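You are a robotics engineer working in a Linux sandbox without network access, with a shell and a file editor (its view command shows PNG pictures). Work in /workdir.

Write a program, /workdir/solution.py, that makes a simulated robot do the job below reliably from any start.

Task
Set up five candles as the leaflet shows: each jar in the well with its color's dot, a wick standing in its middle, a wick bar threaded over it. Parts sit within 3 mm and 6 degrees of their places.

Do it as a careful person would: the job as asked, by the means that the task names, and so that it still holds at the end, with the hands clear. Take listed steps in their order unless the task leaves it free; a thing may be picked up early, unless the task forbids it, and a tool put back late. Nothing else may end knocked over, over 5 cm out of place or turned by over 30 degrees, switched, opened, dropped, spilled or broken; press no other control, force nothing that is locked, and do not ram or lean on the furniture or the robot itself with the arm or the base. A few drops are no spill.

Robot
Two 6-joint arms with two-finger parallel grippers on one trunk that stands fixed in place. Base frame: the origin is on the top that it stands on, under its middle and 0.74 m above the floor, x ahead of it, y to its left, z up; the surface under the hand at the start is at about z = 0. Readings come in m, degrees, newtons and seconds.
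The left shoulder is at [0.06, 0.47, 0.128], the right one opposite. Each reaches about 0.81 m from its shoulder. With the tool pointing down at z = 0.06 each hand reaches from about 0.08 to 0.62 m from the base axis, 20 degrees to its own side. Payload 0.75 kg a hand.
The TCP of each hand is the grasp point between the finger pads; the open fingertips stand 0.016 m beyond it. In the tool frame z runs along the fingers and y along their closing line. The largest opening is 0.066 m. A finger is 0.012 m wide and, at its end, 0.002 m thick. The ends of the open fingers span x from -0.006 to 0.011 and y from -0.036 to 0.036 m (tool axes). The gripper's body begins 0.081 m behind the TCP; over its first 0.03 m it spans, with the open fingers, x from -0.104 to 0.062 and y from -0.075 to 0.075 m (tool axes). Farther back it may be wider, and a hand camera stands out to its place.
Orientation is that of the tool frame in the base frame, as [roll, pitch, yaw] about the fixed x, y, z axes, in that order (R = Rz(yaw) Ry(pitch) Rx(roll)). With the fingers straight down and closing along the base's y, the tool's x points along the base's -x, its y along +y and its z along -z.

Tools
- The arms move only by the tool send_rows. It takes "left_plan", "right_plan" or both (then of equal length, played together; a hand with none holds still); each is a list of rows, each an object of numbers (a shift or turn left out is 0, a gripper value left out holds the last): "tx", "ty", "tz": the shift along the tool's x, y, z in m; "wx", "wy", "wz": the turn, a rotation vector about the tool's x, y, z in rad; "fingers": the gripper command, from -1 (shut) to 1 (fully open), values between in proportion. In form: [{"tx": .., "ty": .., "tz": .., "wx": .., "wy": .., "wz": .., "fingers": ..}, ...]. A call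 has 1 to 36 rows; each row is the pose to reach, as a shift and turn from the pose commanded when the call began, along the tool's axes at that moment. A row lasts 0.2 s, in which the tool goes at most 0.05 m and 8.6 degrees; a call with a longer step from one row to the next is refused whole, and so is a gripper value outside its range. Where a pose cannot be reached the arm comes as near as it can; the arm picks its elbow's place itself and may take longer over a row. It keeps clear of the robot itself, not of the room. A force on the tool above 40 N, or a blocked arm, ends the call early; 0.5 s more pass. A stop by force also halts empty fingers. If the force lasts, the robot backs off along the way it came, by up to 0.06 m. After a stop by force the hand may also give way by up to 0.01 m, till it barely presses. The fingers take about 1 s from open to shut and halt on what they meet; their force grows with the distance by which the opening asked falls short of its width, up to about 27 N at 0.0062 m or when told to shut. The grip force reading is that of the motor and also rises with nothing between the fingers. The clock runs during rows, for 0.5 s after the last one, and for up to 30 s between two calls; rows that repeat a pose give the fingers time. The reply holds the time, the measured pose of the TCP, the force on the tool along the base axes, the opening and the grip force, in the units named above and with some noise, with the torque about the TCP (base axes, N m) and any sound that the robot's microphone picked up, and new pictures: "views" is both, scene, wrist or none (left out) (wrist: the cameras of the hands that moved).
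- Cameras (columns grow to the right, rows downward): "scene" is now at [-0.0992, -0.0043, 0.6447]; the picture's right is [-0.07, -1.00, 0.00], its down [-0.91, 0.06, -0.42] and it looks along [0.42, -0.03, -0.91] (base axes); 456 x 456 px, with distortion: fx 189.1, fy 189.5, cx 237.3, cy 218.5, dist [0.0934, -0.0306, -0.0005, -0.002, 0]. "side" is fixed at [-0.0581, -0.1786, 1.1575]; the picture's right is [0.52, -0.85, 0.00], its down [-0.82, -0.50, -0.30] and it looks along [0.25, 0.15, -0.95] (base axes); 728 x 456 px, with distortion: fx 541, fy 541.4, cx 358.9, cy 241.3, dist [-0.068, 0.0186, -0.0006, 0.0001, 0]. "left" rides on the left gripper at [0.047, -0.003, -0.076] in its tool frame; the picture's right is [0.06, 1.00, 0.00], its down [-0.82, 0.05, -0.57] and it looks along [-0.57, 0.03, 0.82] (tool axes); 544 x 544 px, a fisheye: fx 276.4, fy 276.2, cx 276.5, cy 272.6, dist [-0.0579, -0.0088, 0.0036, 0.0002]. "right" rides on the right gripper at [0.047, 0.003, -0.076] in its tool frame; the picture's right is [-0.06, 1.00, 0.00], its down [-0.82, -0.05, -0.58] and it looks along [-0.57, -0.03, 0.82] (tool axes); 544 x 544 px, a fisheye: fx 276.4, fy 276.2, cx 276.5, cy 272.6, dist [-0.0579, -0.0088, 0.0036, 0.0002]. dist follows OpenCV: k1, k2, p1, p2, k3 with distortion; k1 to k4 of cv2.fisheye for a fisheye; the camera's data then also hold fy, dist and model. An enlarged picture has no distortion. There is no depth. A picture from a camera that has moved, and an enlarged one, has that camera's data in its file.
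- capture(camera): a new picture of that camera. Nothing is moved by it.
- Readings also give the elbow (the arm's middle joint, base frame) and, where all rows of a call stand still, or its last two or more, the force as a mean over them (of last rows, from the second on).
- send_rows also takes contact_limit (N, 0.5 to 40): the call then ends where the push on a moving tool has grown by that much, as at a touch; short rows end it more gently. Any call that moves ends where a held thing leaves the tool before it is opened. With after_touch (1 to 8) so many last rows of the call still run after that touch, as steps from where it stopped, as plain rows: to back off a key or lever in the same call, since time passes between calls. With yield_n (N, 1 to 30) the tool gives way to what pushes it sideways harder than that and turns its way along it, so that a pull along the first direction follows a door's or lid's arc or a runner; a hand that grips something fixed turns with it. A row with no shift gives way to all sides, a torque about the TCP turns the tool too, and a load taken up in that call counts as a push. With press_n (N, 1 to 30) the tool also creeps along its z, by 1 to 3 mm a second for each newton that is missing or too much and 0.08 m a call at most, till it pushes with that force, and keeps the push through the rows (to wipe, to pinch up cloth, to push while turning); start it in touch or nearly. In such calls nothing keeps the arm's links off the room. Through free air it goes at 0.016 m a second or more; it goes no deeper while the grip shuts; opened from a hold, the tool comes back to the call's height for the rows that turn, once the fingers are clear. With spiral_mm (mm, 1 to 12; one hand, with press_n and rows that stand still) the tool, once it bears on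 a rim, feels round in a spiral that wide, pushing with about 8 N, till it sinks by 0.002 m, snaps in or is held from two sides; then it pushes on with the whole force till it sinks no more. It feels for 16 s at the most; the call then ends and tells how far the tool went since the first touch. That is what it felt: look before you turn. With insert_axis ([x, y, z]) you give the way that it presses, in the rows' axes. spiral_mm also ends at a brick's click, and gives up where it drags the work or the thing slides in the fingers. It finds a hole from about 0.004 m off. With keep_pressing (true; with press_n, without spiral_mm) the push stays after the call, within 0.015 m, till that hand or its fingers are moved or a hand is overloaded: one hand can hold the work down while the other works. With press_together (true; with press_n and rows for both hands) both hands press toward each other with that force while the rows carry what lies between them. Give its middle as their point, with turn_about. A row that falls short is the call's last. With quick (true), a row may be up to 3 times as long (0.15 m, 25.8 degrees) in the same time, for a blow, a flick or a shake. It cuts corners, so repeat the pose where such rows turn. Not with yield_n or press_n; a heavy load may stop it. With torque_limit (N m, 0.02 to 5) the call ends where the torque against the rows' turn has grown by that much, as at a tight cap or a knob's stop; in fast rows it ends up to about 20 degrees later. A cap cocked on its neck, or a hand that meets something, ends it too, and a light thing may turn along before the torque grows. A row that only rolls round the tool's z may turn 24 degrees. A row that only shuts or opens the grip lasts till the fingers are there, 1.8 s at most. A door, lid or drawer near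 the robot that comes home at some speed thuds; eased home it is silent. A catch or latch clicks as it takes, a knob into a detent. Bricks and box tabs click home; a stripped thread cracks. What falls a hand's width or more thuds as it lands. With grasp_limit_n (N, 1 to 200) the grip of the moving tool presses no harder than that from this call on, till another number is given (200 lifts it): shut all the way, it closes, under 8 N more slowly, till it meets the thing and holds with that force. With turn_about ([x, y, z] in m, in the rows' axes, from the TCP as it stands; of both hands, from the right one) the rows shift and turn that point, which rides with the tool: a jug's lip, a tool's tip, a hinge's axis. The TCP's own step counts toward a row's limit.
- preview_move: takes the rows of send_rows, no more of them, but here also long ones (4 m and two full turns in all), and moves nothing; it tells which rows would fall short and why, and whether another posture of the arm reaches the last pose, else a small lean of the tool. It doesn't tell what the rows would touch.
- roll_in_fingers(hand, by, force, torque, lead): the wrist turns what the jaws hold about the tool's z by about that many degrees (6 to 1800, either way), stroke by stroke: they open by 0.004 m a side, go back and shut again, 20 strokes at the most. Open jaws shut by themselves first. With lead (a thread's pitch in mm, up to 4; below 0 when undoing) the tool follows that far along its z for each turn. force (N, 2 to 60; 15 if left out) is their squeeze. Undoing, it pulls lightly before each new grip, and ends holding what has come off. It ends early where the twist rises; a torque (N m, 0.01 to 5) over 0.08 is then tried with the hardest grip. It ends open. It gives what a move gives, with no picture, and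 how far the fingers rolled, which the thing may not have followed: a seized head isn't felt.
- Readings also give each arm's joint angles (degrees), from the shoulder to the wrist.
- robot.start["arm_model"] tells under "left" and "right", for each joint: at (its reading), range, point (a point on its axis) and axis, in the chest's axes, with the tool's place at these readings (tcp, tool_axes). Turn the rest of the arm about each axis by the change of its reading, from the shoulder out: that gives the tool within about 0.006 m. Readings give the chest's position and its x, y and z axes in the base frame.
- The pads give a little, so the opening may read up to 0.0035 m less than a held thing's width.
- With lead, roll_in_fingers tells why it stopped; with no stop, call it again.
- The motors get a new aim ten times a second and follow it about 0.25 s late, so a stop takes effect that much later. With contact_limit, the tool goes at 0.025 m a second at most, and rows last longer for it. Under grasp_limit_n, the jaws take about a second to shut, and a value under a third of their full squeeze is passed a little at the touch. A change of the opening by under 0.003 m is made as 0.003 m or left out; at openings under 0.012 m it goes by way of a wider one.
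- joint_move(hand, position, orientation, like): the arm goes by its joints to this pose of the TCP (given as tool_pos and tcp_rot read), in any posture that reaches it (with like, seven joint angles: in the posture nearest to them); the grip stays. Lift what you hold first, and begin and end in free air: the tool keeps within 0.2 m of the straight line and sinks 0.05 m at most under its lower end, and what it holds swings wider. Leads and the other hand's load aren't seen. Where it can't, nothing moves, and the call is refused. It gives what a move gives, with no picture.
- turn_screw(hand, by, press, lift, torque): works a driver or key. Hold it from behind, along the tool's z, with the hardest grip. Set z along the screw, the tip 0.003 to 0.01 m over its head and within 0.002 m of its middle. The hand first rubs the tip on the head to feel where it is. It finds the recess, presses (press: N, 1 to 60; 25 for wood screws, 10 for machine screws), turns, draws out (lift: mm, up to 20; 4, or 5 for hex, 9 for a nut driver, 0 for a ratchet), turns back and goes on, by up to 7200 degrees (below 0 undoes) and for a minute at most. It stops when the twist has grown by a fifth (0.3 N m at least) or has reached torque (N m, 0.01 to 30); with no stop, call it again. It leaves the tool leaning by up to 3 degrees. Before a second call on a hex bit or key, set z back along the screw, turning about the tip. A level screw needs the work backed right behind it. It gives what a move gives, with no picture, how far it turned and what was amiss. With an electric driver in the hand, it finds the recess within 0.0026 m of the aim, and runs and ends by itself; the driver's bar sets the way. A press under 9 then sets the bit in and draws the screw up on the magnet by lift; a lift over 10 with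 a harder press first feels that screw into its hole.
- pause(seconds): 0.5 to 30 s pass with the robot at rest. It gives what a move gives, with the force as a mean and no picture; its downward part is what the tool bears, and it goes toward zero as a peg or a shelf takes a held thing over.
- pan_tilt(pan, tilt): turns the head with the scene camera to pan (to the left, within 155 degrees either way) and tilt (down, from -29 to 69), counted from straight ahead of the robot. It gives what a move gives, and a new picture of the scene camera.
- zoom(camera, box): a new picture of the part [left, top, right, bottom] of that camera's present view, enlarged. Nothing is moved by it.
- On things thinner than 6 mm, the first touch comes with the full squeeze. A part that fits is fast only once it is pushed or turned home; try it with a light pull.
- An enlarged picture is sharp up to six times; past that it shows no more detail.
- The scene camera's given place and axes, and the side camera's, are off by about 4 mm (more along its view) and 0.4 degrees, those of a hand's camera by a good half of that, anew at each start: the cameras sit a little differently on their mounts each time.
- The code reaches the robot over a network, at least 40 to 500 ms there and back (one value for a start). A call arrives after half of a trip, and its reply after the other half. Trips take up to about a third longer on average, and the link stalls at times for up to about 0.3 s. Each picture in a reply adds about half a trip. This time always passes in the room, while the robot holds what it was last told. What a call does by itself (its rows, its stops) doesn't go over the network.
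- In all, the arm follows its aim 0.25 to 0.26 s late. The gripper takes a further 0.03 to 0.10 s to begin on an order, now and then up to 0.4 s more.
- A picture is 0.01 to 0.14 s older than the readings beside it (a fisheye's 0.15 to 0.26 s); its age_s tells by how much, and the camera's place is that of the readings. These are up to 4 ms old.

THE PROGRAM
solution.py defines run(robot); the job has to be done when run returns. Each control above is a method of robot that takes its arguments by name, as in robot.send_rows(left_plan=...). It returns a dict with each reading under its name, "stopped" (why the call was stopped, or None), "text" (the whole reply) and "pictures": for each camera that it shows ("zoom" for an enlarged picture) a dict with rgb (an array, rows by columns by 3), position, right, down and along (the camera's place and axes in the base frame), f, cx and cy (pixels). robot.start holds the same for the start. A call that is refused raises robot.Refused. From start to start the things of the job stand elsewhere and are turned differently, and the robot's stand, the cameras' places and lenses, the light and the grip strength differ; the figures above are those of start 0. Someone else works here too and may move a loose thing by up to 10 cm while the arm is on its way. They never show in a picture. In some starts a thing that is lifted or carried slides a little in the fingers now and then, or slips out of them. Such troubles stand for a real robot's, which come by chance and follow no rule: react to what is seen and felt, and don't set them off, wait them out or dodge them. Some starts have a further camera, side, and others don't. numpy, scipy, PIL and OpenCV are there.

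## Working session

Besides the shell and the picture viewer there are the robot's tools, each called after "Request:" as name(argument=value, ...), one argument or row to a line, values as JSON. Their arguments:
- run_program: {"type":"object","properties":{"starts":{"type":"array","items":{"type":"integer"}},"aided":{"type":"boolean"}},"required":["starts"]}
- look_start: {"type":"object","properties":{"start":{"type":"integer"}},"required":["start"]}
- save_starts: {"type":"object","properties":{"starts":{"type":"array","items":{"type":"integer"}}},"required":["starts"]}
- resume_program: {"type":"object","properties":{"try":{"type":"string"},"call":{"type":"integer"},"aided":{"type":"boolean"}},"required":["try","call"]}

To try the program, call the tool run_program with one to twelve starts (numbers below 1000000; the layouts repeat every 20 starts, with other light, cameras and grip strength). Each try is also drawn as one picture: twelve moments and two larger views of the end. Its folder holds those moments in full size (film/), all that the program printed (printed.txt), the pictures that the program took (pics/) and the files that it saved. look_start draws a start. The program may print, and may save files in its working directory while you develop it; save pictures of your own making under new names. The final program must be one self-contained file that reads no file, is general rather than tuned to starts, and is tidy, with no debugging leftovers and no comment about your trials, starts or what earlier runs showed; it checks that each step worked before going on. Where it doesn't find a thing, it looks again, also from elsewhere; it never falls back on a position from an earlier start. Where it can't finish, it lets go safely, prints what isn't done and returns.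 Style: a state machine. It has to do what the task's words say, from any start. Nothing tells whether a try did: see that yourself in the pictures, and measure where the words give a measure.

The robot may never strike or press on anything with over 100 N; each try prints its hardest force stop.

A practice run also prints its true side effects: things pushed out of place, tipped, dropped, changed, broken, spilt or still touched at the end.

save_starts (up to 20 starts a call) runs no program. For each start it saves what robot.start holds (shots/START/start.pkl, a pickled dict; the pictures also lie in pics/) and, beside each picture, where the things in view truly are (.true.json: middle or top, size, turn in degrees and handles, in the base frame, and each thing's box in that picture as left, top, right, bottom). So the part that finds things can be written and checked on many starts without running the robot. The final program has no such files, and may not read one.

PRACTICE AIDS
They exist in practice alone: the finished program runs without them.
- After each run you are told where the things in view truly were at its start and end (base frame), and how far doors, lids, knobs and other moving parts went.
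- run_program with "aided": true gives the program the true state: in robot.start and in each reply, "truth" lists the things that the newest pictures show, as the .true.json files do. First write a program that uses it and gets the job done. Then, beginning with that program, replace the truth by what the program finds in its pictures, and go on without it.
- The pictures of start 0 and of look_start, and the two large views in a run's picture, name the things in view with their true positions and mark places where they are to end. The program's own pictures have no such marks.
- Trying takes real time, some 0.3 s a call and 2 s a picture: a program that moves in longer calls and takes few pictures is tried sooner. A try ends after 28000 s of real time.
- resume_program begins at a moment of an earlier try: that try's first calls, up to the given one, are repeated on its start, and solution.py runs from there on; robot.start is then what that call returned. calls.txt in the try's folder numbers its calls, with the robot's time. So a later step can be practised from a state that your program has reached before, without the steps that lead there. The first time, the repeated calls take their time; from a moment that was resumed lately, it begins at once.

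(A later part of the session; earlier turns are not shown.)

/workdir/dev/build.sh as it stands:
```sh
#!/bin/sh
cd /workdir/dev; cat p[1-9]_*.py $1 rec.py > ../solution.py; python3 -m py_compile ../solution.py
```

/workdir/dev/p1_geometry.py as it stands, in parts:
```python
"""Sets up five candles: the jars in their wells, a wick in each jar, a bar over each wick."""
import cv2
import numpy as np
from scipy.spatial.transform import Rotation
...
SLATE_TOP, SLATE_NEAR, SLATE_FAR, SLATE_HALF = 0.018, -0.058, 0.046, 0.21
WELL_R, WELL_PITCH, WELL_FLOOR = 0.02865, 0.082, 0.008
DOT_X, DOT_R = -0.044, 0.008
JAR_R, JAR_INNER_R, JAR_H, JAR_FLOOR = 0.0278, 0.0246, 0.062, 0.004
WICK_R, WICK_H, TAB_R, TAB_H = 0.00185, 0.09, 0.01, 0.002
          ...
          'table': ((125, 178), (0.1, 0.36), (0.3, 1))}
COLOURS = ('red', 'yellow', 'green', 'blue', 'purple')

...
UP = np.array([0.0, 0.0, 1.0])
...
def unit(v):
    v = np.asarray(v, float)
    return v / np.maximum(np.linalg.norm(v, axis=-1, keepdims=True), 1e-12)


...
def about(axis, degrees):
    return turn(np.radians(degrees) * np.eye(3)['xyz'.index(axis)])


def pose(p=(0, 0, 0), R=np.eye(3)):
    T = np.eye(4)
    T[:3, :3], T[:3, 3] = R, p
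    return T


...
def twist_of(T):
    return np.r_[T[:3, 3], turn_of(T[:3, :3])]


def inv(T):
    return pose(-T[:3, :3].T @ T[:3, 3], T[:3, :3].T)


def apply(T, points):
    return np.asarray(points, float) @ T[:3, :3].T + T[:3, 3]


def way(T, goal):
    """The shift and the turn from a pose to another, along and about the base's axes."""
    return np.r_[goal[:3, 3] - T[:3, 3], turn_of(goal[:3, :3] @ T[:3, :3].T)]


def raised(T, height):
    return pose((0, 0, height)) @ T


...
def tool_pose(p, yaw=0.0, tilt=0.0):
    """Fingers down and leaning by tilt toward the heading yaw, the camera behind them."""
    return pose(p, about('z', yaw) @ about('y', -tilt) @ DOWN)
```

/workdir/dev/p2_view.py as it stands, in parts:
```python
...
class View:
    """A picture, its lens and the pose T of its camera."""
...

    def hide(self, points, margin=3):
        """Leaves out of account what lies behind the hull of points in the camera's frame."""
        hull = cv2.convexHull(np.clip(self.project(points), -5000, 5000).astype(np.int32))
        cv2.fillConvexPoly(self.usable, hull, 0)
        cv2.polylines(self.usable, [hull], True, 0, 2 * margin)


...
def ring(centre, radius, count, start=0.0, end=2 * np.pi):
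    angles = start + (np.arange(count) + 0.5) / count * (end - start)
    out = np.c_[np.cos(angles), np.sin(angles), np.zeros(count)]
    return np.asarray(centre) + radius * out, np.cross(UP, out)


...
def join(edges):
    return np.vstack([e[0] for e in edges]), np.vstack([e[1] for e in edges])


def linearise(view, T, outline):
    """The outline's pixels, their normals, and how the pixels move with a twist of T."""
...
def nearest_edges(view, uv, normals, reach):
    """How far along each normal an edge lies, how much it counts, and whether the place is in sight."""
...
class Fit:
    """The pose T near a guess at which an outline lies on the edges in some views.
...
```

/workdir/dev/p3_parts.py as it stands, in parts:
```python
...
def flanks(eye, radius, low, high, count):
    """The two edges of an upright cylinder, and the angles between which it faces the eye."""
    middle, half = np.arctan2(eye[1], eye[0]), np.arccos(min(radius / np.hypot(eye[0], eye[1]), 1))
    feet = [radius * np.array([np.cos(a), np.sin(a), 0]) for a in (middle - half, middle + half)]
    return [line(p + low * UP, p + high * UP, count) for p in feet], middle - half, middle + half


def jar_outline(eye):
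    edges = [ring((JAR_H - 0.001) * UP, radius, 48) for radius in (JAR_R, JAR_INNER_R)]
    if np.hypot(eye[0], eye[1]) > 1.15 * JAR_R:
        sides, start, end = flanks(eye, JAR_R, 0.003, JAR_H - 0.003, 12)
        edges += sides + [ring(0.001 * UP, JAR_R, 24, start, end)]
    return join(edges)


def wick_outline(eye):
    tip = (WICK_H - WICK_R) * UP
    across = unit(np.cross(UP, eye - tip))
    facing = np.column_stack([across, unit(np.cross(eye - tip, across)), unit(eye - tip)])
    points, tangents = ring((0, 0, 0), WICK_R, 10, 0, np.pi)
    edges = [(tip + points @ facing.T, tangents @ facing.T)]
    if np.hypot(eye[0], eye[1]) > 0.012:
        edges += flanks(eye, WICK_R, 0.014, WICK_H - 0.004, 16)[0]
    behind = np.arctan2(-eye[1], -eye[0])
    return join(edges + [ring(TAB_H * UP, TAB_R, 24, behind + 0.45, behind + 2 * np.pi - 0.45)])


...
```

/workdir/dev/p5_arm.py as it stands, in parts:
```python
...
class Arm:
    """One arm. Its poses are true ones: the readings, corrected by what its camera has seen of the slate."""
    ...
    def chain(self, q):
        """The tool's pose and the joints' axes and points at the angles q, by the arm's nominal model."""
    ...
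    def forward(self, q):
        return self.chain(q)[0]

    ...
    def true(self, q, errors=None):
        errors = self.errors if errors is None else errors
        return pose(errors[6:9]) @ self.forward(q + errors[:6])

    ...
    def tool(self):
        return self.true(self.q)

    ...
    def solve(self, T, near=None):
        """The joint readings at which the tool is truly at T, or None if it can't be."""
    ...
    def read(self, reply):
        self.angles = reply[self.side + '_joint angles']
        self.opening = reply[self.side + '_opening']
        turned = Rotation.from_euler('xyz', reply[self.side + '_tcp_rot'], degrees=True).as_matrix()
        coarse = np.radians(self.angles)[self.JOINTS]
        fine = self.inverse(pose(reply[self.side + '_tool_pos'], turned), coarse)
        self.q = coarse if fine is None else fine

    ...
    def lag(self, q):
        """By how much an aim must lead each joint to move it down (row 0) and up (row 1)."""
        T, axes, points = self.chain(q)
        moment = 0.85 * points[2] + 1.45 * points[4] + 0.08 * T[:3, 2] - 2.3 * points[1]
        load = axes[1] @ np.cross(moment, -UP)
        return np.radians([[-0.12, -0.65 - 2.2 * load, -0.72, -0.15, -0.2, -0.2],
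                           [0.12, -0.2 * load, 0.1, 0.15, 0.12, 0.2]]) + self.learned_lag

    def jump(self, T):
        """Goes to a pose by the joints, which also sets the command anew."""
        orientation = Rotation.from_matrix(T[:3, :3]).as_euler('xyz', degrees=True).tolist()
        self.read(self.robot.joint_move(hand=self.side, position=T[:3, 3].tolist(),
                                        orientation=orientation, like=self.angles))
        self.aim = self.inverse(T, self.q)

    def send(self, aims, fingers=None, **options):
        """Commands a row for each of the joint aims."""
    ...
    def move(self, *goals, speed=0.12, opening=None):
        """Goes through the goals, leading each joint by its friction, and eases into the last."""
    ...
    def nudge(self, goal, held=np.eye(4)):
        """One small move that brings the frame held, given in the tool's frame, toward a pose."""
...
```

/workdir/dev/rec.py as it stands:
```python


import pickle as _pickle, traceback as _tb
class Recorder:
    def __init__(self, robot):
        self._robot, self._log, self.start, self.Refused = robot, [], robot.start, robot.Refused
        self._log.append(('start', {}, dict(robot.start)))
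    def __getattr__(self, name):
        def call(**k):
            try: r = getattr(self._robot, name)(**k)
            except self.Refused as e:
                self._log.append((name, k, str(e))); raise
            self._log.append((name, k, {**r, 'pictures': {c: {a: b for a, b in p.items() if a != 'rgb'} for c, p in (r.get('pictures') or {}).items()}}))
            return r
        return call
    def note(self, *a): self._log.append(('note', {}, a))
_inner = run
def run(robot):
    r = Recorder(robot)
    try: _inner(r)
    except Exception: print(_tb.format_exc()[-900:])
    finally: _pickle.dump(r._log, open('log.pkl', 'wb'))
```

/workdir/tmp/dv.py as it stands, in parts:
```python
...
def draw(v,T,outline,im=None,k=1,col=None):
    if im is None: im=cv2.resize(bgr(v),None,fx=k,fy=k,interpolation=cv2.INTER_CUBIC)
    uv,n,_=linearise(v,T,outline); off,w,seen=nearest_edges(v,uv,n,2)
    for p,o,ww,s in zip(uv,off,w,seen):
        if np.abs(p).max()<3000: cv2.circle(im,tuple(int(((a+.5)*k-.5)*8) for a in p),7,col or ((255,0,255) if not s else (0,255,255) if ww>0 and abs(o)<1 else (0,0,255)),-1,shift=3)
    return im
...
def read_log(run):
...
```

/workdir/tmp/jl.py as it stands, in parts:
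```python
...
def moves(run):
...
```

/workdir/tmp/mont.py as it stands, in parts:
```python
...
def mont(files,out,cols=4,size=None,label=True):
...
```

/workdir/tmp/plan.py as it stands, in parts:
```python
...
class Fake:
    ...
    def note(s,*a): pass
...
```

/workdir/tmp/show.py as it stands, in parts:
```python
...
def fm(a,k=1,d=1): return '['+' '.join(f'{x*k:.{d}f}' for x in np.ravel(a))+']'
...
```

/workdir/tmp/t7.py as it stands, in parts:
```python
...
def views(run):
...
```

View /workdir/tmp/a.png

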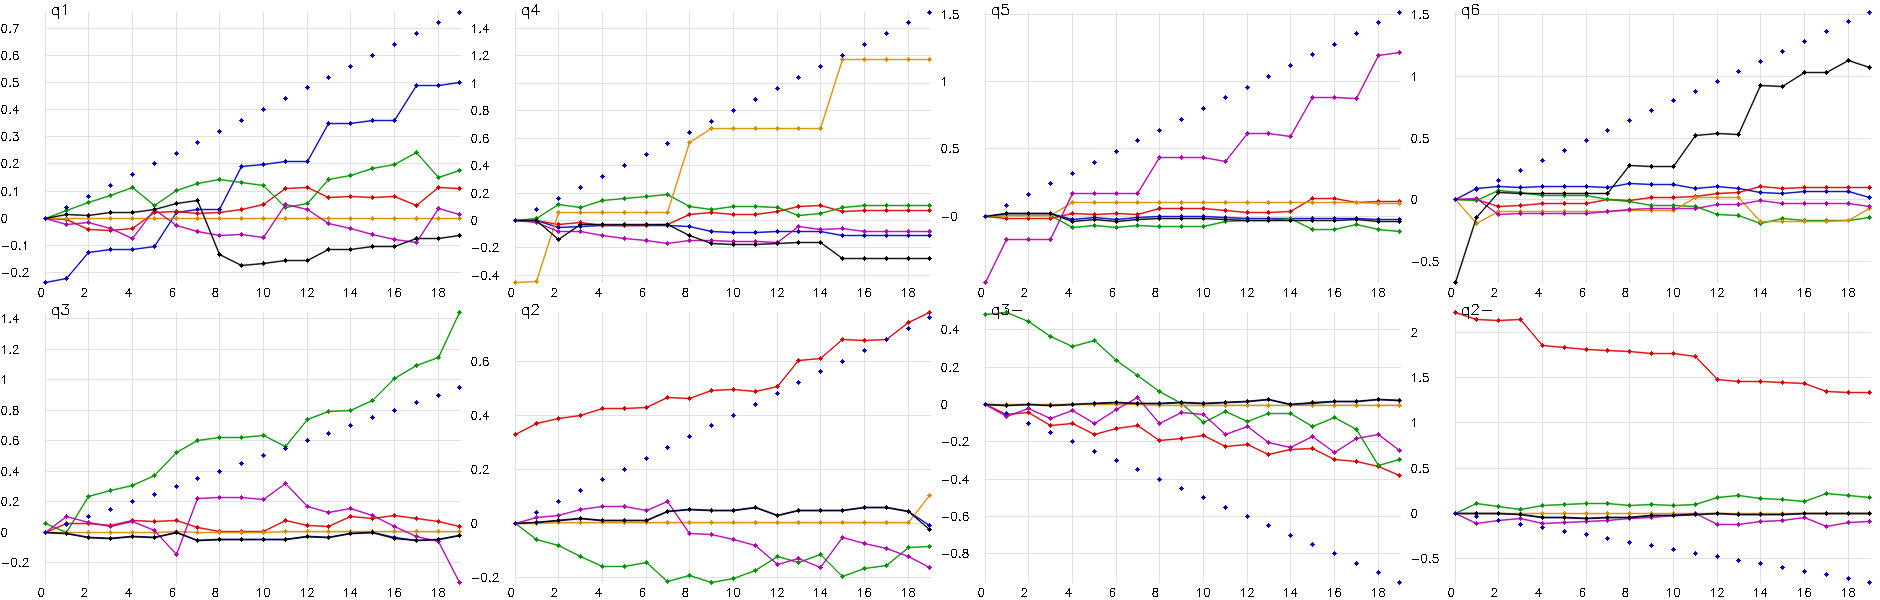

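```bash
cd /workdir && cat > dev/x_ramp.py <<'E'

def run(robot):
    a=Arm(robot,'right'); l=Arm(robot,'left'); rng=np.random.default_rng(0)
    l.jump(tool_pose((.21,.5,.28))); a.jump(tool_pose((.21,-.5,.28)))
    H=pose((0,0,.04))
    for r,tilt,az in((.58,15,80),(.4,0,70),(.22,0,45)):
        d=about('z',az); base=tool_pose((a.shoulder+d@(r,0,0))*(1,1,0)+(0,0,.11),az-30,tilt)
        a.move(raised(base,.03),base)
        for mode,(k,fr) in enumerate(((1,(.5,1,1)),(1,(.25,.5,.75,1,1)),(1,(.4,.7,.88,.96,1,1)),(1.8,(.25,.5,.75,1,1)))):
            extra=np.zeros(6)
            for it in range(9):
                G=pose(rng.normal(0,.001,3))@base; q=a.solve(G,a.q); lag=a.lag(q)
                u=k*np.radians([.5,max(.7,np.degrees(.005/r)),1,1.2,-1.2,1.2])
                fw=np.where(u>0,lag[1],lag[0]); bw=np.where(u>0,lag[0],lag[1])
                back=q-u+bw+extra; mid=q-u+fw+extra; end=q+fw+extra
                a.send([(a.aim+back)/2,back,back,mid]+[mid+t*u for t in fr])
                robot.note('try',r,mode,it,way(a.tool@H,G@H),a.aim-a.q-fw,a.q-q)
                extra+=(1 if it==0 else .4)*(a.aim-a.q-fw-extra)
                if it%3==2:
                    q0=a.q; lag=a.lag(q0); aim=a.aim.copy()
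                    if it!=5: aim=q0+lag.mean(0)+extra; aim[1]=a.aim[1]
                    st=np.zeros(6); st[1]=.005/r
                    a.send([aim+st*t for t in(.33,.66,1,1)])
                    st[1]=a.q[1]-q0[1]; robot.note('arc',r,mode,it,way(a.true(q0)@H,a.tool@H),way(a.true(q0+st)@H,a.tool@H),a.q-q0)
E
sh dev/build.sh x_ramp.py; cat > tmp/t12.py <<'E'
from show import *
for run in sys.argv[1:]:
  log=read_log(run); G={}; A={}
  for n,k,r in log[1:]:
    if n=='note' and r[0]=='try': G.setdefault(r[1:3],[]).append(r[4:])
    if n=='note' and r[0]=='arc': A.setdefault((r[1],r[3]==5),[]).append(r[4:])
  for key,L in G.items():
    m=np.array([x[0] for x in L])*1000; ex=np.degrees([x[1] for x in L])
    print(key,'lat',fm(np.hypot(m[:,0],m[:,1])),'z',fm(m[:,2]),'extra',fm(ex.mean(0),1,2),'sd',fm(ex.std(0),1,2))
  for key,L in A.items():
    print('arc',key,'dz',fm([x[0][2] for x in L],1000),'dev',fm([np.hypot(*x[1][:2]) for x in L],1000))
E
```

```text
(no output)
```

Request:
run_program(
  starts=[10],
)

```text
start 10: the program ran to its end; ended at 320 s after 151 calls; force stops 0; side effects: none; picture: runs/018_start10/film.png
truly, at the start (base frame, m): red candle jar middle [0.401, -0.625, 0.031], turned -115.0 degrees; waxed wick middle [0.374, -0.383, 0.051], turned -100.0 degrees; wick bar middle [0.266, 0.087, 0.008], turned 121.0 degrees; yellow candle jar middle [0.198, -0.617, 0.031], turned -53.0 degrees; waxed wick middle [0.367, -0.422, 0.051], turned -100.0 degrees; wick bar middle [0.522, -0.065, 0.008], turned 16.0 degrees; green candle jar middle [0.212, -0.033, 0.031], turned -108.0 degrees; waxed wick middle [0.36, -0.461, 0.051], turned -100.0 degrees; wick bar middle [0.456, 0.002, 0.008], turned -48.0 degrees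; blue candle jar middle [0.324, -0.041, 0.031], turned -98.0 degrees; waxed wick middle [0.353, -0.501, 0.051], turned -100.0 degrees; wick bar middle [0.499, -0.225, 0.008], turned 96.0 degrees; purple candle jar middle [0.297, 0.181, 0.031], turned -40.0 degrees; waxed wick middle [0.346, -0.54, 0.051], turned -100.0 degrees; wick bar middle [0.41, -0.237, 0.008], turned 40.0 degrees; wick holder middle [0.36, -0.461, 0.006], turned -100.0 degrees
truly, at the end (base frame, m): red candle jar middle [0.401, -0.625, 0.031], turned -115.0 degrees; waxed wick middle [0.374, -0.383, 0.051], turned -100.0 degrees; wick bar middle [0.266, 0.087, 0.008], turned 121.0 degrees; yellow candle jar middle [0.198, -0.617, 0.031], turned -53.0 degrees; waxed wick middle [0.367, -0.422, 0.051], turned -100.0 degrees; wick bar middle [0.522, -0.065, 0.008], turned 16.0 degrees; green candle jar middle [0.212, -0.033, 0.031], turned -108.0 degrees; waxed wick middle [0.36, -0.461, 0.051], turned -100.0 degrees; wick bar middle [0.456, 0.002, 0.008], turned -48.0 degrees; blue candle jar middle [0.324, -0.041, 0.031], turned -98.0 degrees; waxed wick middle [0.353, -0.501, 0.051], turned -100.0 degrees; wick bar middle [0.499, -0.225, 0.008], turned 96.0 degrees; purple candle jar middle [0.297, 0.181, 0.031], turned -40.0 degrees; waxed wick middle [0.346, -0.54, 0.051], turned -100.0 degrees; wick bar middle [0.41, -0.237, 0.008], turned 40.0 degrees; pouring slate middle [0.254, -0.3, 0.009], turned -90.0 degrees
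```

```bash
cd /workdir/tmp && python3 t12.py 018_start10
```

```text
(0.58, 0) lat [0.5 1.6 0.9 2.0 0.3 1.0 1.0 0.5 0.4] z [2.4 0.7 -2.2 -1.0 -0.1 0.9 -0.3 1.0 -0.3] extra [-0.06 -0.16 -0.01 0.01 -0.08 -0.05] sd [0.08 0.11 0.21 0.09 0.19 0.19]
(0.58, 1) lat [1.5 1.3 0.4 1.0 0.8 1.5 0.7 1.5 2.0] z [2.3 -1.4 -1.2 2.0 0.3 -0.2 0.7 1.6 0.8] extra [-0.14 -0.13 -0.18 -0.01 -0.02 -0.12] sd [0.08 0.15 0.36 0.11 0.27 0.19]
(0.58, 2) lat [1.5 1.1 0.8 0.6 0.5 0.6 0.8 1.5 0.9] z [2.9 -1.0 -1.7 1.6 3.3 0.6 -0.4 3.1 -2.1] extra [-0.06 -0.21 -0.24 -0.05 0.05 -0.00] sd [0.06 0.16 0.18 0.10 0.16 0.14]
(0.58, 3) lat [1.1 1.3 0.5 1.6 0.0 0.4 0.6 0.6 0.5] z [3.6 -0.3 -1.3 0.7 -0.9 0.7 -0.3 -1.6 -1.3] extra [-0.06 -0.17 -0.15 0.01 0.02 -0.06] sd [0.05 0.13 0.14 0.12 0.15 0.19]
(0.4, 0) lat [0.5 0.9 1.2 0.6 1.1 0.3 0.5 0.9 1.1] z [-0.1 -0.1 0.0 0.4 1.5 -0.8 -1.0 0.4 -1.2] extra [-0.10 0.05 -0.06 0.04 0.07 -0.17] sd [0.12 0.09 0.12 0.08 0.12 0.08]
(0.4, 1) lat [0.1 0.8 1.1 1.7 0.2 1.7 0.2 1.6 1.7] z [0.1 0.1 -0.2 -0.2 -0.4 -0.1 0.4 0.8 -1.1] extra [-0.14 0.01 -0.01 0.19 -0.00 -0.23] sd [0.09 0.13 0.17 0.07 0.10 0.08]
(0.4, 2) lat [0.5 0.8 1.3 0.5 0.1 0.3 0.4 0.5 0.1] z [-0.6 0.8 -0.0 0.6 -0.2 0.4 -0.8 0.1 0.4] extra [-0.14 0.05 -0.05 0.13 -0.02 -0.13] sd [0.05 0.07 0.14 0.12 0.15 0.13]
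(0.4, 3) lat [0.8 0.2 1.0 0.3 1.9 1.1 0.8 1.0 0.8] z [0.3 -0.2 0.2 0.0 -0.1 -0.2 -0.3 0.2 1.4] extra [0.01 0.04 -0.13 -0.05 0.09 0.07] sd [0.11 0.09 0.09 0.14 0.14 0.16]
(0.22, 0) lat [0.7 0.8 0.7 0.8 0.9 0.5 0.4 0.6 0.5] z [-0.9 0.1 -0.0 0.5 -0.0 1.2 -0.4 0.3 -0.0] extra [-0.17 0.19 -0.07 0.09 0.00 -0.27] sd [0.15 0.08 0.10 0.11 0.12 0.16]
(0.22, 1) lat [0.7 0.8 1.1 0.6 1.0 0.4 1.0 0.2 0.6] z [-0.6 -0.5 0.3 0.9 -0.1 -0.3 -0.2 -0.5 0.4] extra [-0.10 0.26 -0.08 -0.07 0.07 -0.04] sd [0.08 0.19 0.11 0.14 0.12 0.19]
(0.22, 2) lat [0.9 0.3 0.8 0.3 0.5 0.7 0.9 0.2 0.6] z [-0.3 0.3 0.1 -0.3 -0.5 0.4 0.1 -0.5 -0.1] extra [-0.17 0.12 -0.02 0.07 0.09 -0.17] sd [0.06 0.13 0.11 0.11 0.17 0.09]
(0.22, 3) lat [1.2 0.5 1.7 1.4 1.0 0.7 1.0 0.6 0.8] z [-0.2 -0.6 -0.7 0.9 -0.2 -0.2 -0.8 0.0 0.4] extra [-0.16 0.25 -0.07 -0.01 -0.00 -0.14] sd [0.11 0.15 0.12 0.08 0.18 0.14]
arc (0.58, False) dz [-7.0 -5.2 -5.0 -3.8 -4.8 -3.8 -6.5 -5.7] dev [0.8 0.5 1.0 0.1 0.2 0.4 0.6 0.9]
arc (0.58, True) dz [-4.4 -5.8 -3.2 -6.5] dev [0.5 1.2 1.2 1.1]
arc (0.4, False) dz [-5.7 -5.3 -5.8 -5.9 -6.1 -6.2 -4.9 -4.5] dev [0.1 0.3 0.3 0.4 0.5 0.9 0.2 0.5]
arc (0.4, True) dz [-5.2 -5.1 -5.0 -6.1] dev [0.8 2.0 0.3 0.8]
arc (0.22, False) dz [-4.1 -5.1 -3.5 -5.6 -3.8 -5.3 -5.2 -4.5] dev [0.1 0.2 0.5 0.3 0.7 0.8 0.5 0.3]
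arc (0.22, True) dz [-4.9 -5.2 -4.9 -6.0] dev [0.8 0.5 0.8 0.9]
```

```bash
cd /workdir/tmp && cat > t13.py <<'E'
from jl import *
log=read_log('018_start10'); M={m['c']:m for m in moves('018_start10')}; c=0; G={}
for n,k,r in log[1:]:
    if n!='note': c+=1
    elif r[0]=='try': G.setdefault(r[1],[]).append(M[c])
for r,L in G.items():
    a=L[0]['arm']; lag=np.array([m['a']-m['q'] for m in L]); mean=lag.mean(0)
    A=[a.forward(m['a']) for m in L]
    E=np.array([way(T,a.forward(m['q']+mean)) for T,m in zip(A,L)]); E=np.c_[E[:,:3]*1000,np.degrees(E[:,3:])]
    print(r,'sd',E.std(0),'max',np.abs(E).max(0))
    P=np.array([T[:3,3] for T in A])*1000
    for g in(.5,1,2): print('  grid',g,[round(np.corrcoef(np.round(P[:,i]/g)*g-P[:,i],E[:,i])[0,1],2) for i in range(3)],[round(abs(np.mean((E[:,i]-E[:,i].mean())*np.exp(2j*np.pi*P[:,i]/g)))/E[:,i].std(),2) for i in range(3)])
    print('  autocorr',[round(np.corrcoef(E[1:,i],E[:-1,i])[0,1],2) for i in range(6)])
    print(np.corrcoef(np.degrees(lag).T))
E
python3 t13.py
```

```text
0.58 sd [0.67 0.55 1.37 0.16 0.11 0.16] max [2.   1.29 4.25 0.58 0.31 0.27]
  grid 0.5 [np.float64(0.08), np.float64(0.05), np.float64(0.14)] [np.float64(0.01), np.float64(0.03), np.float64(0.07)]
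  grid 1 [np.float64(0.03), np.float64(-0.17), np.float64(0.05)] [np.float64(0.09), np.float64(0.15), np.float64(0.22)]
  grid 2 [np.float64(-0.09), np.float64(0.12), np.float64(0.29)] [np.float64(0.08), np.float64(0.19), np.float64(0.28)]
  autocorr [np.float64(0.19), np.float64(0.19), np.float64(0.43), np.float64(0.21), np.float64(-0.16), np.float64(-0.15)]
[[ 1.   -0.01 -0.05 -0.48  0.01  0.54]
 [-0.01  1.   -0.54  0.24  0.39  0.36]
 [-0.05 -0.54  1.    0.02 -0.8  -0.29]
 [-0.48  0.24  0.02  1.    0.15 -0.46]
 [ 0.01  0.39 -0.8   0.15  1.    0.18]
 [ 0.54  0.36 -0.29 -0.46  0.18  1.  ]]
0.4 sd [0.63 0.49 0.53 0.12 0.12 0.11] max [1.45 1.12 1.48 0.27 0.26 0.3 ]
  grid 0.5 [np.float64(0.09), np.float64(-0.07), np.float64(0.09)] [np.float64(0.16), np.float64(0.11), np.float64(0.14)]
  grid 1 [np.float64(-0.07), np.float64(0.07), np.float64(-0.1)] [np.float64(0.23), np.float64(0.06), np.float64(0.06)]
  grid 2 [np.float64(-0.08), np.float64(0.03), np.float64(-0.1)] [np.float64(0.03), np.float64(0.16), np.float64(0.13)]
  autocorr [np.float64(-0.13), np.float64(0.18), np.float64(-0.0), np.float64(0.15), np.float64(0.18), np.float64(-0.01)]
[[ 1.    0.06 -0.07 -0.61  0.2   0.71]
 [ 0.06  1.   -0.71  0.01  0.42  0.11]
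 [-0.07 -0.71  1.    0.21 -0.73 -0.33]
 [-0.61  0.01  0.21  1.   -0.34 -0.65]
 [ 0.2   0.42 -0.73 -0.34  1.    0.39]
 [ 0.71  0.11 -0.33 -0.65  0.39  1.  ]]
0.22 sd [0.49 0.44 0.41 0.18 0.08 0.1 ] max [1.07 0.87 1.06 0.35 0.19 0.23]
  grid 0.5 [np.float64(0.22), np.float64(-0.06), np.float64(0.13)] [np.float64(0.2), np.float64(0.16), np.float64(0.14)]
  grid 1 [np.float64(0.12), np.float64(0.0), np.float64(0.12)] [np.float64(0.13), np.float64(0.09), np.float64(0.08)]
  grid 2 [np.float64(-0.29), np.float64(0.07), np.float64(-0.2)] [np.float64(0.22), np.float64(0.17), np.float64(0.15)]
  autocorr [np.float64(0.38), np.float64(0.07), np.float64(0.1), np.float64(0.33), np.float64(-0.11), np.float64(-0.15)]
[[ 1.    0.3  -0.23 -0.47  0.33  0.76]
 [ 0.3   1.   -0.74 -0.63  0.28  0.43]
 [-0.23 -0.74  1.    0.44 -0.59 -0.26]
 [-0.47 -0.63  0.44  1.   -0.44 -0.57]
 [ 0.33  0.28 -0.59 -0.44  1.    0.27]
 [ 0.76  0.43 -0.26 -0.57  0.27  1.  ]]
```

```bash
cd /workdir/tmp && cat > t14.py <<'E'
from t7 import *
import copy
u=unit([.51,.57,.65]).astype(np.float32)
def tint(v):
    w=copy.copy(v); w.smooth=v.smooth-(v.smooth@u)[...,None]*u; return w
def make(R,Ri,zt,zb,Rb):
    def outline(eye):
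        edges=[ring(zt*UP,R,48),ring(zt*UP,Ri,48)]
        sides,s,e=flanks(eye,R,.004,JAR_H-.008,12)
        return join(edges+sides+[ring(zb*UP,Rb,24,s,e)])
    return outline
D=[]
for run in('014_start0','014_start7','014_start4'):
    for c,r,cur,p,tr,t in views(run):
        if r[0]=='held': D.append((run,c,r,cur,p,tr))
if __name__=='__main__':
  ims=[]; res=[]
  for run,c,r,cur,p,tr in D[::3]:
    v=View(pic(p)); v.T=cur[1]; v=tint(v); o=make(JAR_R,JAR_INNER_R,.061,.001,JAR_R)
    f=Fit([v],r[2],o,[.004]*3+[.05,.05,1e-4],(8,6,4,3,2,2))
    uv,n,_=linearise(v,f.T,o); off,w,seen=nearest_edges(v,uv,n,2); res.append(np.where(w>.3,off,np.nan))
    if len(res)%5==1:
        im=cv2.resize(np.clip(128+1.3*v.smooth[:,:,::-1],0,255).astype(np.uint8),None,fx=2,fy=2,interpolation=cv2.INTER_CUBIC)
        ims.append(draw(v,f.T,o,im,2)[180:720,282:822])
  mont(ims[:6],'a.png',3,540)
E
python3 t14.py
```

```text
(no output)
```

View /workdir/tmp/a.png

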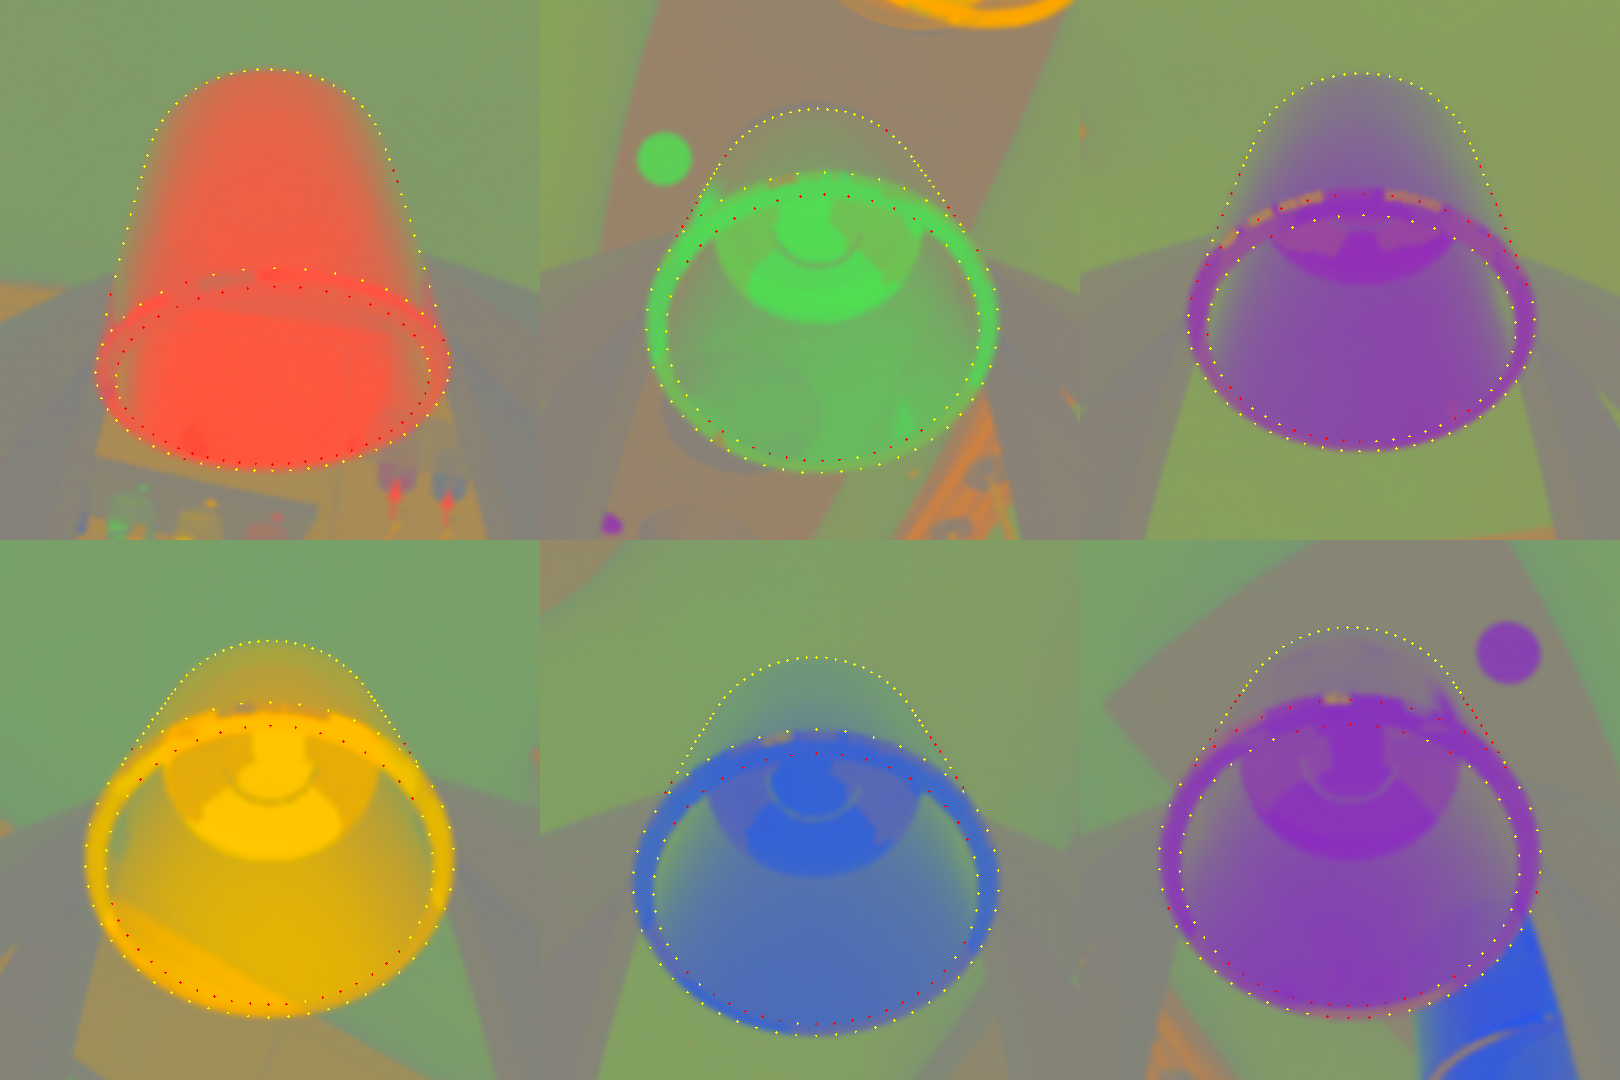

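```bash
cd /workdir/tmp && cat > t15.py <<'E'
from t14 import *
def bead(eye,z,R,r,count,s=0,e=2*np.pi):
    p,t=ring(z*UP,R,count,s,e); n=unit(np.cross(t,eye-p)); return p+r*n,t
def make(x):
    Rm,rm,zm,R,rho=x
    def outline(eye):
        edges=[bead(eye,zm,Rm,rm,48),bead(eye,zm,Rm,-rm,48)]
        sides,s,e=flanks(eye,R,.004,JAR_H-.012,12)
        return join(edges+sides+[bead(eye,rho,R-rho,rho,32,s,e)])
    return outline
data=[]
for run in('014_start0','014_start7','014_start4'):
    first=False
    for c,r,cur,p,tr,t in views(run):
        if r[0]=='near': first=True; data.append(('near',mk(p,cur),pose(r[2][:3,3]*(1,1,0)),[.003,.003,.0008,.003,.003,1e-4]))
        if r[0]=='held' and first:
            first=False; v=View(pic(p)); v.T=cur[1]; data.append(('held',v,r[3],[.002,.002,.001,.01,.01,1e-4]))
data=[(k,tint(v),T,s) for k,v,T,s in data]
x=np.array([.0262,.0016,.0604,.0278,.001]); Ts=[d[2] for d in data]
for it in range(6):
    H=np.diag(1/np.array([.001,.001,.0001,.0001,.002])**2); g=H@(np.array([.0262,.0016,.0604,.0278,.001])-x); Q=[]; ee=[]
    for i,(k,v,T,s) in enumerate(data):
        f=Fit([v],T,make(x),s,(5,3,2,2) if it==0 else (2,2),Ts[i]); Ts[i]=f.T; Q.append(f.quality); ee.append(way(T,f.T))
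        uv,n,sl=linearise(v,f.T,make(x)); off,w,seen=nearest_edges(v,uv,n,2); w=w/(1+(off/.6)**2)**2*.3
        A=np.einsum('ni,nij->nj',n,sl); B=np.stack([((linearise(v,f.T,make(x+e))[0]-uv)*n).sum(1)/1e-5 for e in np.eye(5)*1e-5],-1)
        P=np.diag(1/np.array(s)**2); AA=A.T@(A*w[:,None])+P; AB=A.T@(B*w[:,None]); ga=A.T@(w*off)-P@twist_of(inv(T)@f.T)
        H+=B.T@(B*w[:,None])-AB.T@np.linalg.solve(AA,AB); g+=B.T@(w*off)-AB.T@np.linalg.solve(AA,ga)
    x=x+np.linalg.solve(H,g); ee=np.array(ee); print(fm(x,1000,2),'Q %.2f'%np.mean(Q),'dz near %.2f held %.2f'%(ee[::2,2].mean()*1000,ee[1::2,2].mean()*1000),ee[::2,2].std()*1000)
o=make(x)
for run in('014_start0','014_start7'):
  name=None
  for c,r,cur,p,tr,t in views(run):
    if r[0]=='near': print(); H=None
    if r[0]=='held':
        v=View(pic(p)); v.T=cur[1]; v=tint(v); tool=cur[1]@inv(cur[2])
        f=Fit([v],r[3] if H is None else tool@H,o,[.003]*3+[.03,.03,1e-4],(8,6,4,3,2,2)); H=inv(tool)@f.T
        print('%.2f'%f.quality,fm(H[:3,3],1000),end=' ')
E
python3 t15.py | cut -c1-260
```

```text
[26.09 1.59 60.39 27.81 1.81] Q 0.71 dz near -0.38 held -0.21 0.6743976727889934
[26.07 1.60 60.40 27.84 2.15] Q 0.71 dz near -0.07 held 0.00 0.7085101773780604
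[26.05 1.60 60.40 27.86 2.32] Q 0.71 dz near -0.02 held 0.02 0.7123734745152234
[26.04 1.61 60.40 27.87 2.40] Q 0.71 dz near 0.00 held 0.02 0.7118148867683352
[26.03 1.62 60.40 27.87 2.44] Q 0.71 dz near 0.01 held 0.02 0.7120032244257911
[26.02 1.62 60.40 27.88 2.47] Q 0.71 dz near 0.02 held 0.02 0.7072788717749615

0.65 [16.3 -0.3 49.8] 0.70 [16.5 -0.2 49.4] 0.74 [16.5 -0.3 49.5] 0.72 [16.4 -0.2 49.5] 0.69 [16.4 -0.2 49.5] 0.75 [16.5 -0.3 49.5] 0.71 [16.4 -0.2 49.6] 0.55 [16.9 -0.6 49.3] 
0.72 [9.7 -0.4 52.2] 0.74 [9.9 -0.4 52.3] 0.73 [9.9 -0.5 52.3] 0.71 [9.9 -0.5 52.3] 0.74 [9.9 -0.5 52.3] 0.59 [10.6 -0.6 52.2] 
0.59 [0.7 -0.2 52.0] 0.70 [0.9 -0.1 51.9] 0.68 [1.5 -0.6 51.7] 0.72 [1.0 -0.1 51.9] 0.70 [1.0 -0.1 51.9] 0.71 [0.9 -0.1 52.0] 0.70 [0.9 -0.1 51.9] 0.66 [1.7 -0.0 52.0] 
0.70 [18.7 0.1 50.4] 0.62 [18.7 0.0 50.3] 0.63 [18.8 0.2 50.2] 0.61 [18.7 0.1 50.3] 0.62 [18.8 0.2 50.2] 0.66 [18.9 0.0 50.1] 0.61 [18.7 0.1 50.3] 0.54 [16.4 -0.1 49.1] 
0.72 [10.9 0.2 52.6] 0.70 [10.9 0.2 52.6] 
0.71 [9.3 -0.2 51.4] 0.67 [9.4 -0.2 51.1] 0.70 [9.4 -0.2 48.9] 0.67 [9.5 -0.2 51.0] 0.73 [8.8 -0.3 48.9] 
0.71 [9.5 0.2 50.9] 0.40 [11.0 0.2 50.1] 0.46 [10.9 0.5 50.3] 0.45 [11.0 0.7 50.1] 0.43 [11.2 0.5 49.9] 0.45 [11.1 0.3 49.9] 0.45 [11.1 0.0 50.0] 0.47 [11.1 0.2 49.9] 
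0.74 [1.5 0.4 52.9] 0.68 [1.8 0.4 52.6] 0.68 [1.8 0.4 52.6] 0.68 [1.8 0.5 52.7] 0.68 [1.7 0.4 52.7] 0.70 [2.2 0.3 52.7] 
0.65 [16.6 0.3 49.5] 0.68 [16.7 0.2 49.4] 0.66 [16.7 0.3 49.3] 0.66 [16.8 0.3 49.3] 0.68 [16.7 0.3 49.3] 0.68 [16.6 0.3 49.3] 0.68 [16.6 0.3 49.4] 0.62 [14.2 0.8 48.2] 
0.74 [1.7 0.1 52.2] 0.74 [1.7 0.2 52.2] 
0.74 [2.0 0.4 51.5] 0.64 [2.4 0.7 51.3] 0.52 [3.6 1.3 51.0] 0.68 [3.6 1.0 51.1] 0.62 [3.7 0.4 51.1] 0.60 [4.0 -0.4 50.8] 0.61 [4.4 -1.2 50.4] 0.64 [3.5 -0.2 48.5] 
0.73 [2.3 0.2 52.8] 0.63 [2.8 0.3 52.6] 
0.74 [3.1 0.1 50.8] 0.52 [4.2 0.4 50.5] 0.60 [5.3 0.4 50.2] 0.66 [3.8 0.6 50.5] 0.67 [5.4 0.7 50.1] 0.58 [6.9 0.7 49.8] 0.49 [7.8 1.5 49.7] 0.69 [5.5 0.5 47.3] 
```

```bash
cd /workdir && python3 - <<'E'
s=open('dev/p3_parts.py').read()
a=s.index('def jar_outline'); b=s.index('def wick_outline')
s=s[:a]+'''def bead(eye, height, radius, rounding, count, start=0.0, end=2 * np.pi):
    """The outer edge of a ring of round section, or with a rounding below zero its inner edge."""
    points, tangents = ring(height * UP, radius, count, start, end)
    return points + rounding * unit(np.cross(tangents, eye - points)), tangents


def jar_outline(eye):
    edges = [bead(eye, JAR_H - JAR_LIP, JAR_R - JAR_LIP, rounding, 48) for rounding in (JAR_LIP, -JAR_LIP)]
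    if np.hypot(eye[0], eye[1]) > 1.15 * JAR_R:
        sides, start, end = flanks(eye, JAR_R, 0.004, JAR_H - 0.012, 12)
        edges += sides + [bead(eye, JAR_HEEL, JAR_R - JAR_HEEL, JAR_HEEL, 32, start, end)]
    return join(edges)


'''+s[b:]
open('dev/p3_parts.py','w').write(s)
s=open('dev/p1_geometry.py').read()
s=s.replace('JAR_R, JAR_INNER_R, JAR_H, JAR_FLOOR = 0.0278, 0.0246, 0.062, 0.004','JAR_R, JAR_H, JAR_FLOOR, JAR_LIP, JAR_HEEL = 0.0277, 0.062, 0.004, 0.0016, 0.0022').replace('0.02865, 0.082, 0.008','0.02865, 0.082, 0.009')
s=s.replace("import cv2\n","import copy\n\nimport cv2\n")
open('dev/p1_geometry.py','w').write(s)
s=open('dev/p2_view.py').read()
s=s.replace('''    def hide(self, points, margin=3):''','''    def tinted(self):
        """The view with the slate's grey taken out, so that only coloured things have edges."""
        view, grey = copy.copy(self), unit(SLATE_GREY).astype(np.float32)
        view.smooth = self.smooth - (self.smooth @ grey)[..., None] * grey
        return view

    def hide(self, points, margin=3):''')
open('dev/p2_view.py','w').write(s)
s=open('dev/p1_geometry.py').read()
s=s.replace("COLOURS = (","SLATE_GREY = (0.51, 0.57, 0.65)\nCOLOURS = (")
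open('dev/p1_geometry.py','w').write(s)
E
cat > dev/x_ramp.py <<'E'

def run(robot):
    a=Arm(robot,'right'); l=Arm(robot,'left'); rng=np.random.default_rng(0)
    l.jump(tool_pose((.21,.5,.28))); a.jump(tool_pose((.21,-.5,.28)))
    H=pose((0,0,.04)); R=np.radians
    for r,tilt,az in((.58,15,80),(.4,0,70),(.22,0,45)):
        d=about('z',az); base=tool_pose((a.shoulder+d@(r,0,0))*(1,1,0)+(0,0,.11),az-30,tilt)
        for mode in range(6):
            a.move(raised(base,.03),base); B=a.tool@H
            for it in range(20):
                G=pose(rng.normal(0,.0009,3)*(1,1,0))@B
                G[2,3]=(a.tool@H)[2,3]
                T,axes,points=a.chain(a.q); J=np.cross(axes,apply(T,H[:3,3])-points).T[:2]; miss=way(a.tool@H,G)[:2]; lag=a.lag(a.q)
                js=[3,4] if mode==3 else [0,4]; step=np.zeros(6); step[js]=np.linalg.solve(J[:,js],miss)
                free=np.linalg.norm(J*step,axis=0)>.00025
                rest=a.q+lag.mean(0); rest[[0,3,4,5]]=a.aim[[0,3,4,5]]
                if it: rest[1:3]=a.aim[1:3]
                aim=np.where(free,a.q+step+np.where(step>0,lag[1],lag[0]),rest)
                if mode in(0,3): a.send([a.aim+t*(aim-a.aim) for t in(.5,1,1)])
                if mode==1: a.send([aim+R([0,0,0,0,0,2]),aim,aim])
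                if mode==2:
                    u=np.sign(step)*free*R([.5,0,0,0,1,0]); a.send([aim-u,aim-u,aim-.5*u,aim-.15*u,aim,aim])
                if mode==4:
                    aim=np.where(free,a.q+step+lag.mean(0),rest); u=np.sign(step)*free*R([.25,0,0,0,.5,0])
                    a.send([aim+u*t for t in(1,-.9,.75,-.6,.45,-.3,0,0)])
                if mode==5: a.nudge(G,H)
                robot.note('try',r,mode,it,way(a.tool@H,G),miss,free)
E
sh dev/build.sh x_ramp.py; cat > tmp/t12.py <<'E'
from show import *
for run in sys.argv[1:]:
  log=read_log(run); G={}
  for n,k,r in log[1:]:
    if n=='note' and r[0]=='try': G.setdefault(r[1:3],[]).append(r[4:])
  for key,L in G.items():
    m=np.array([x[0] for x in L])*1000; az={.58:80,.4:70,.22:45}[key[0]]; e=m[:,:3]@about('z',az); h=np.hypot(e[:,0],e[:,1])
    print(key,'rms rad/tan/z',fm(np.sqrt((e**2).mean(0)),1,2),'median %.2f'%np.median(h),'P<.5 %.2f'%(h<.5).mean(),'max %.1f'%h.max())
E
```

```text
(no output)
```

Request:
run_program(
  starts=[10],
)

```text
start 10: the program ran to its end; ended at 627 s after 382 calls; force stops 0; side effects: none; picture: runs/019_start10/film.png
truly, at the start (base frame, m): red candle jar middle [0.401, -0.625, 0.031], turned -115.0 degrees; waxed wick middle [0.374, -0.383, 0.051], turned -100.0 degrees; wick bar middle [0.266, 0.087, 0.008], turned 121.0 degrees; yellow candle jar middle [0.198, -0.617, 0.031], turned -53.0 degrees; waxed wick middle [0.367, -0.422, 0.051], turned -100.0 degrees; wick bar middle [0.522, -0.065, 0.008], turned 16.0 degrees; green candle jar middle [0.212, -0.033, 0.031], turned -108.0 degrees; waxed wick middle [0.36, -0.461, 0.051], turned -100.0 degrees; wick bar middle [0.456, 0.002, 0.008], turned -48.0 degrees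; blue candle jar middle [0.324, -0.041, 0.031], turned -98.0 degrees; waxed wick middle [0.353, -0.501, 0.051], turned -100.0 degrees; wick bar middle [0.499, -0.225, 0.008], turned 96.0 degrees; purple candle jar middle [0.297, 0.181, 0.031], turned -40.0 degrees; waxed wick middle [0.346, -0.54, 0.051], turned -100.0 degrees; wick bar middle [0.41, -0.237, 0.008], turned 40.0 degrees; wick holder middle [0.36, -0.461, 0.006], turned -100.0 degrees
truly, at the end (base frame, m): red candle jar middle [0.401, -0.625, 0.031], turned -115.0 degrees; waxed wick middle [0.374, -0.383, 0.051], turned -100.0 degrees; wick bar middle [0.266, 0.087, 0.008], turned 121.0 degrees; yellow candle jar middle [0.198, -0.617, 0.031], turned -53.0 degrees; waxed wick middle [0.367, -0.422, 0.051], turned -100.0 degrees; wick bar middle [0.522, -0.065, 0.008], turned 16.0 degrees; green candle jar middle [0.177, 0.019, 0.031], turned -108.0 degrees; waxed wick middle [0.36, -0.461, 0.051], turned -100.0 degrees; wick bar middle [0.456, 0.002, 0.008], turned -48.0 degrees; blue candle jar middle [0.324, -0.041, 0.031], turned -98.0 degrees; waxed wick middle [0.353, -0.501, 0.051], turned -100.0 degrees; wick bar middle [0.499, -0.225, 0.008], turned 96.0 degrees; purple candle jar middle [0.297, 0.181, 0.031], turned -40.0 degrees; waxed wick middle [0.346, -0.54, 0.051], turned -100.0 degrees; wick bar middle [0.41, -0.237, 0.008], turned 40.0 degrees; pouring slate middle [0.254, -0.3, 0.009], turned -90.0 degrees
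```

```bash
cd /workdir/tmp && python3 t12.py 019_start10
```

```text
(0.58, 0) rms rad/tan/z [0.71 0.56 0.70] median 0.88 P<.5 0.25 max 1.5
(0.58, 1) rms rad/tan/z [0.69 0.51 0.88] median 0.84 P<.5 0.15 max 1.4
(0.58, 2) rms rad/tan/z [1.12 0.70 1.18] median 0.99 P<.5 0.30 max 2.2
(0.58, 3) rms rad/tan/z [0.91 0.57 0.78] median 0.99 P<.5 0.05 max 2.0
(0.58, 4) rms rad/tan/z [0.92 0.56 0.67] median 0.84 P<.5 0.35 max 2.1
(0.58, 5) rms rad/tan/z [0.66 0.69 1.39] median 0.87 P<.5 0.10 max 1.6
(0.4, 0) rms rad/tan/z [0.55 0.46 0.13] median 0.62 P<.5 0.45 max 1.4
(0.4, 1) rms rad/tan/z [0.86 0.98 0.18] median 0.98 P<.5 0.25 max 2.7
(0.4, 2) rms rad/tan/z [1.33 1.48 0.17] median 1.84 P<.5 0.05 max 3.5
(0.4, 3) rms rad/tan/z [0.94 0.54 0.13] median 0.73 P<.5 0.25 max 2.2
(0.4, 4) rms rad/tan/z [1.08 0.69 0.13] median 1.20 P<.5 0.10 max 1.9
(0.4, 5) rms rad/tan/z [0.69 0.46 0.84] median 0.75 P<.5 0.20 max 1.6
(0.22, 0) rms rad/tan/z [1.22 0.56 0.16] median 1.25 P<.5 0.10 max 2.0
(0.22, 1) rms rad/tan/z [1.40 0.52 0.17] median 1.46 P<.5 0.00 max 2.3
(0.22, 2) rms rad/tan/z [1.90 0.60 0.12] median 1.85 P<.5 0.05 max 3.1
(0.22, 3) rms rad/tan/z [1.67 0.54 0.12] median 1.69 P<.5 0.00 max 2.7
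(0.22, 4) rms rad/tan/z [1.52 0.62 0.11] median 1.72 P<.5 0.20 max 2.6
(0.22, 5) rms rad/tan/z [0.87 0.57 0.71] median 0.81 P<.5 0.10 max 2.1
```

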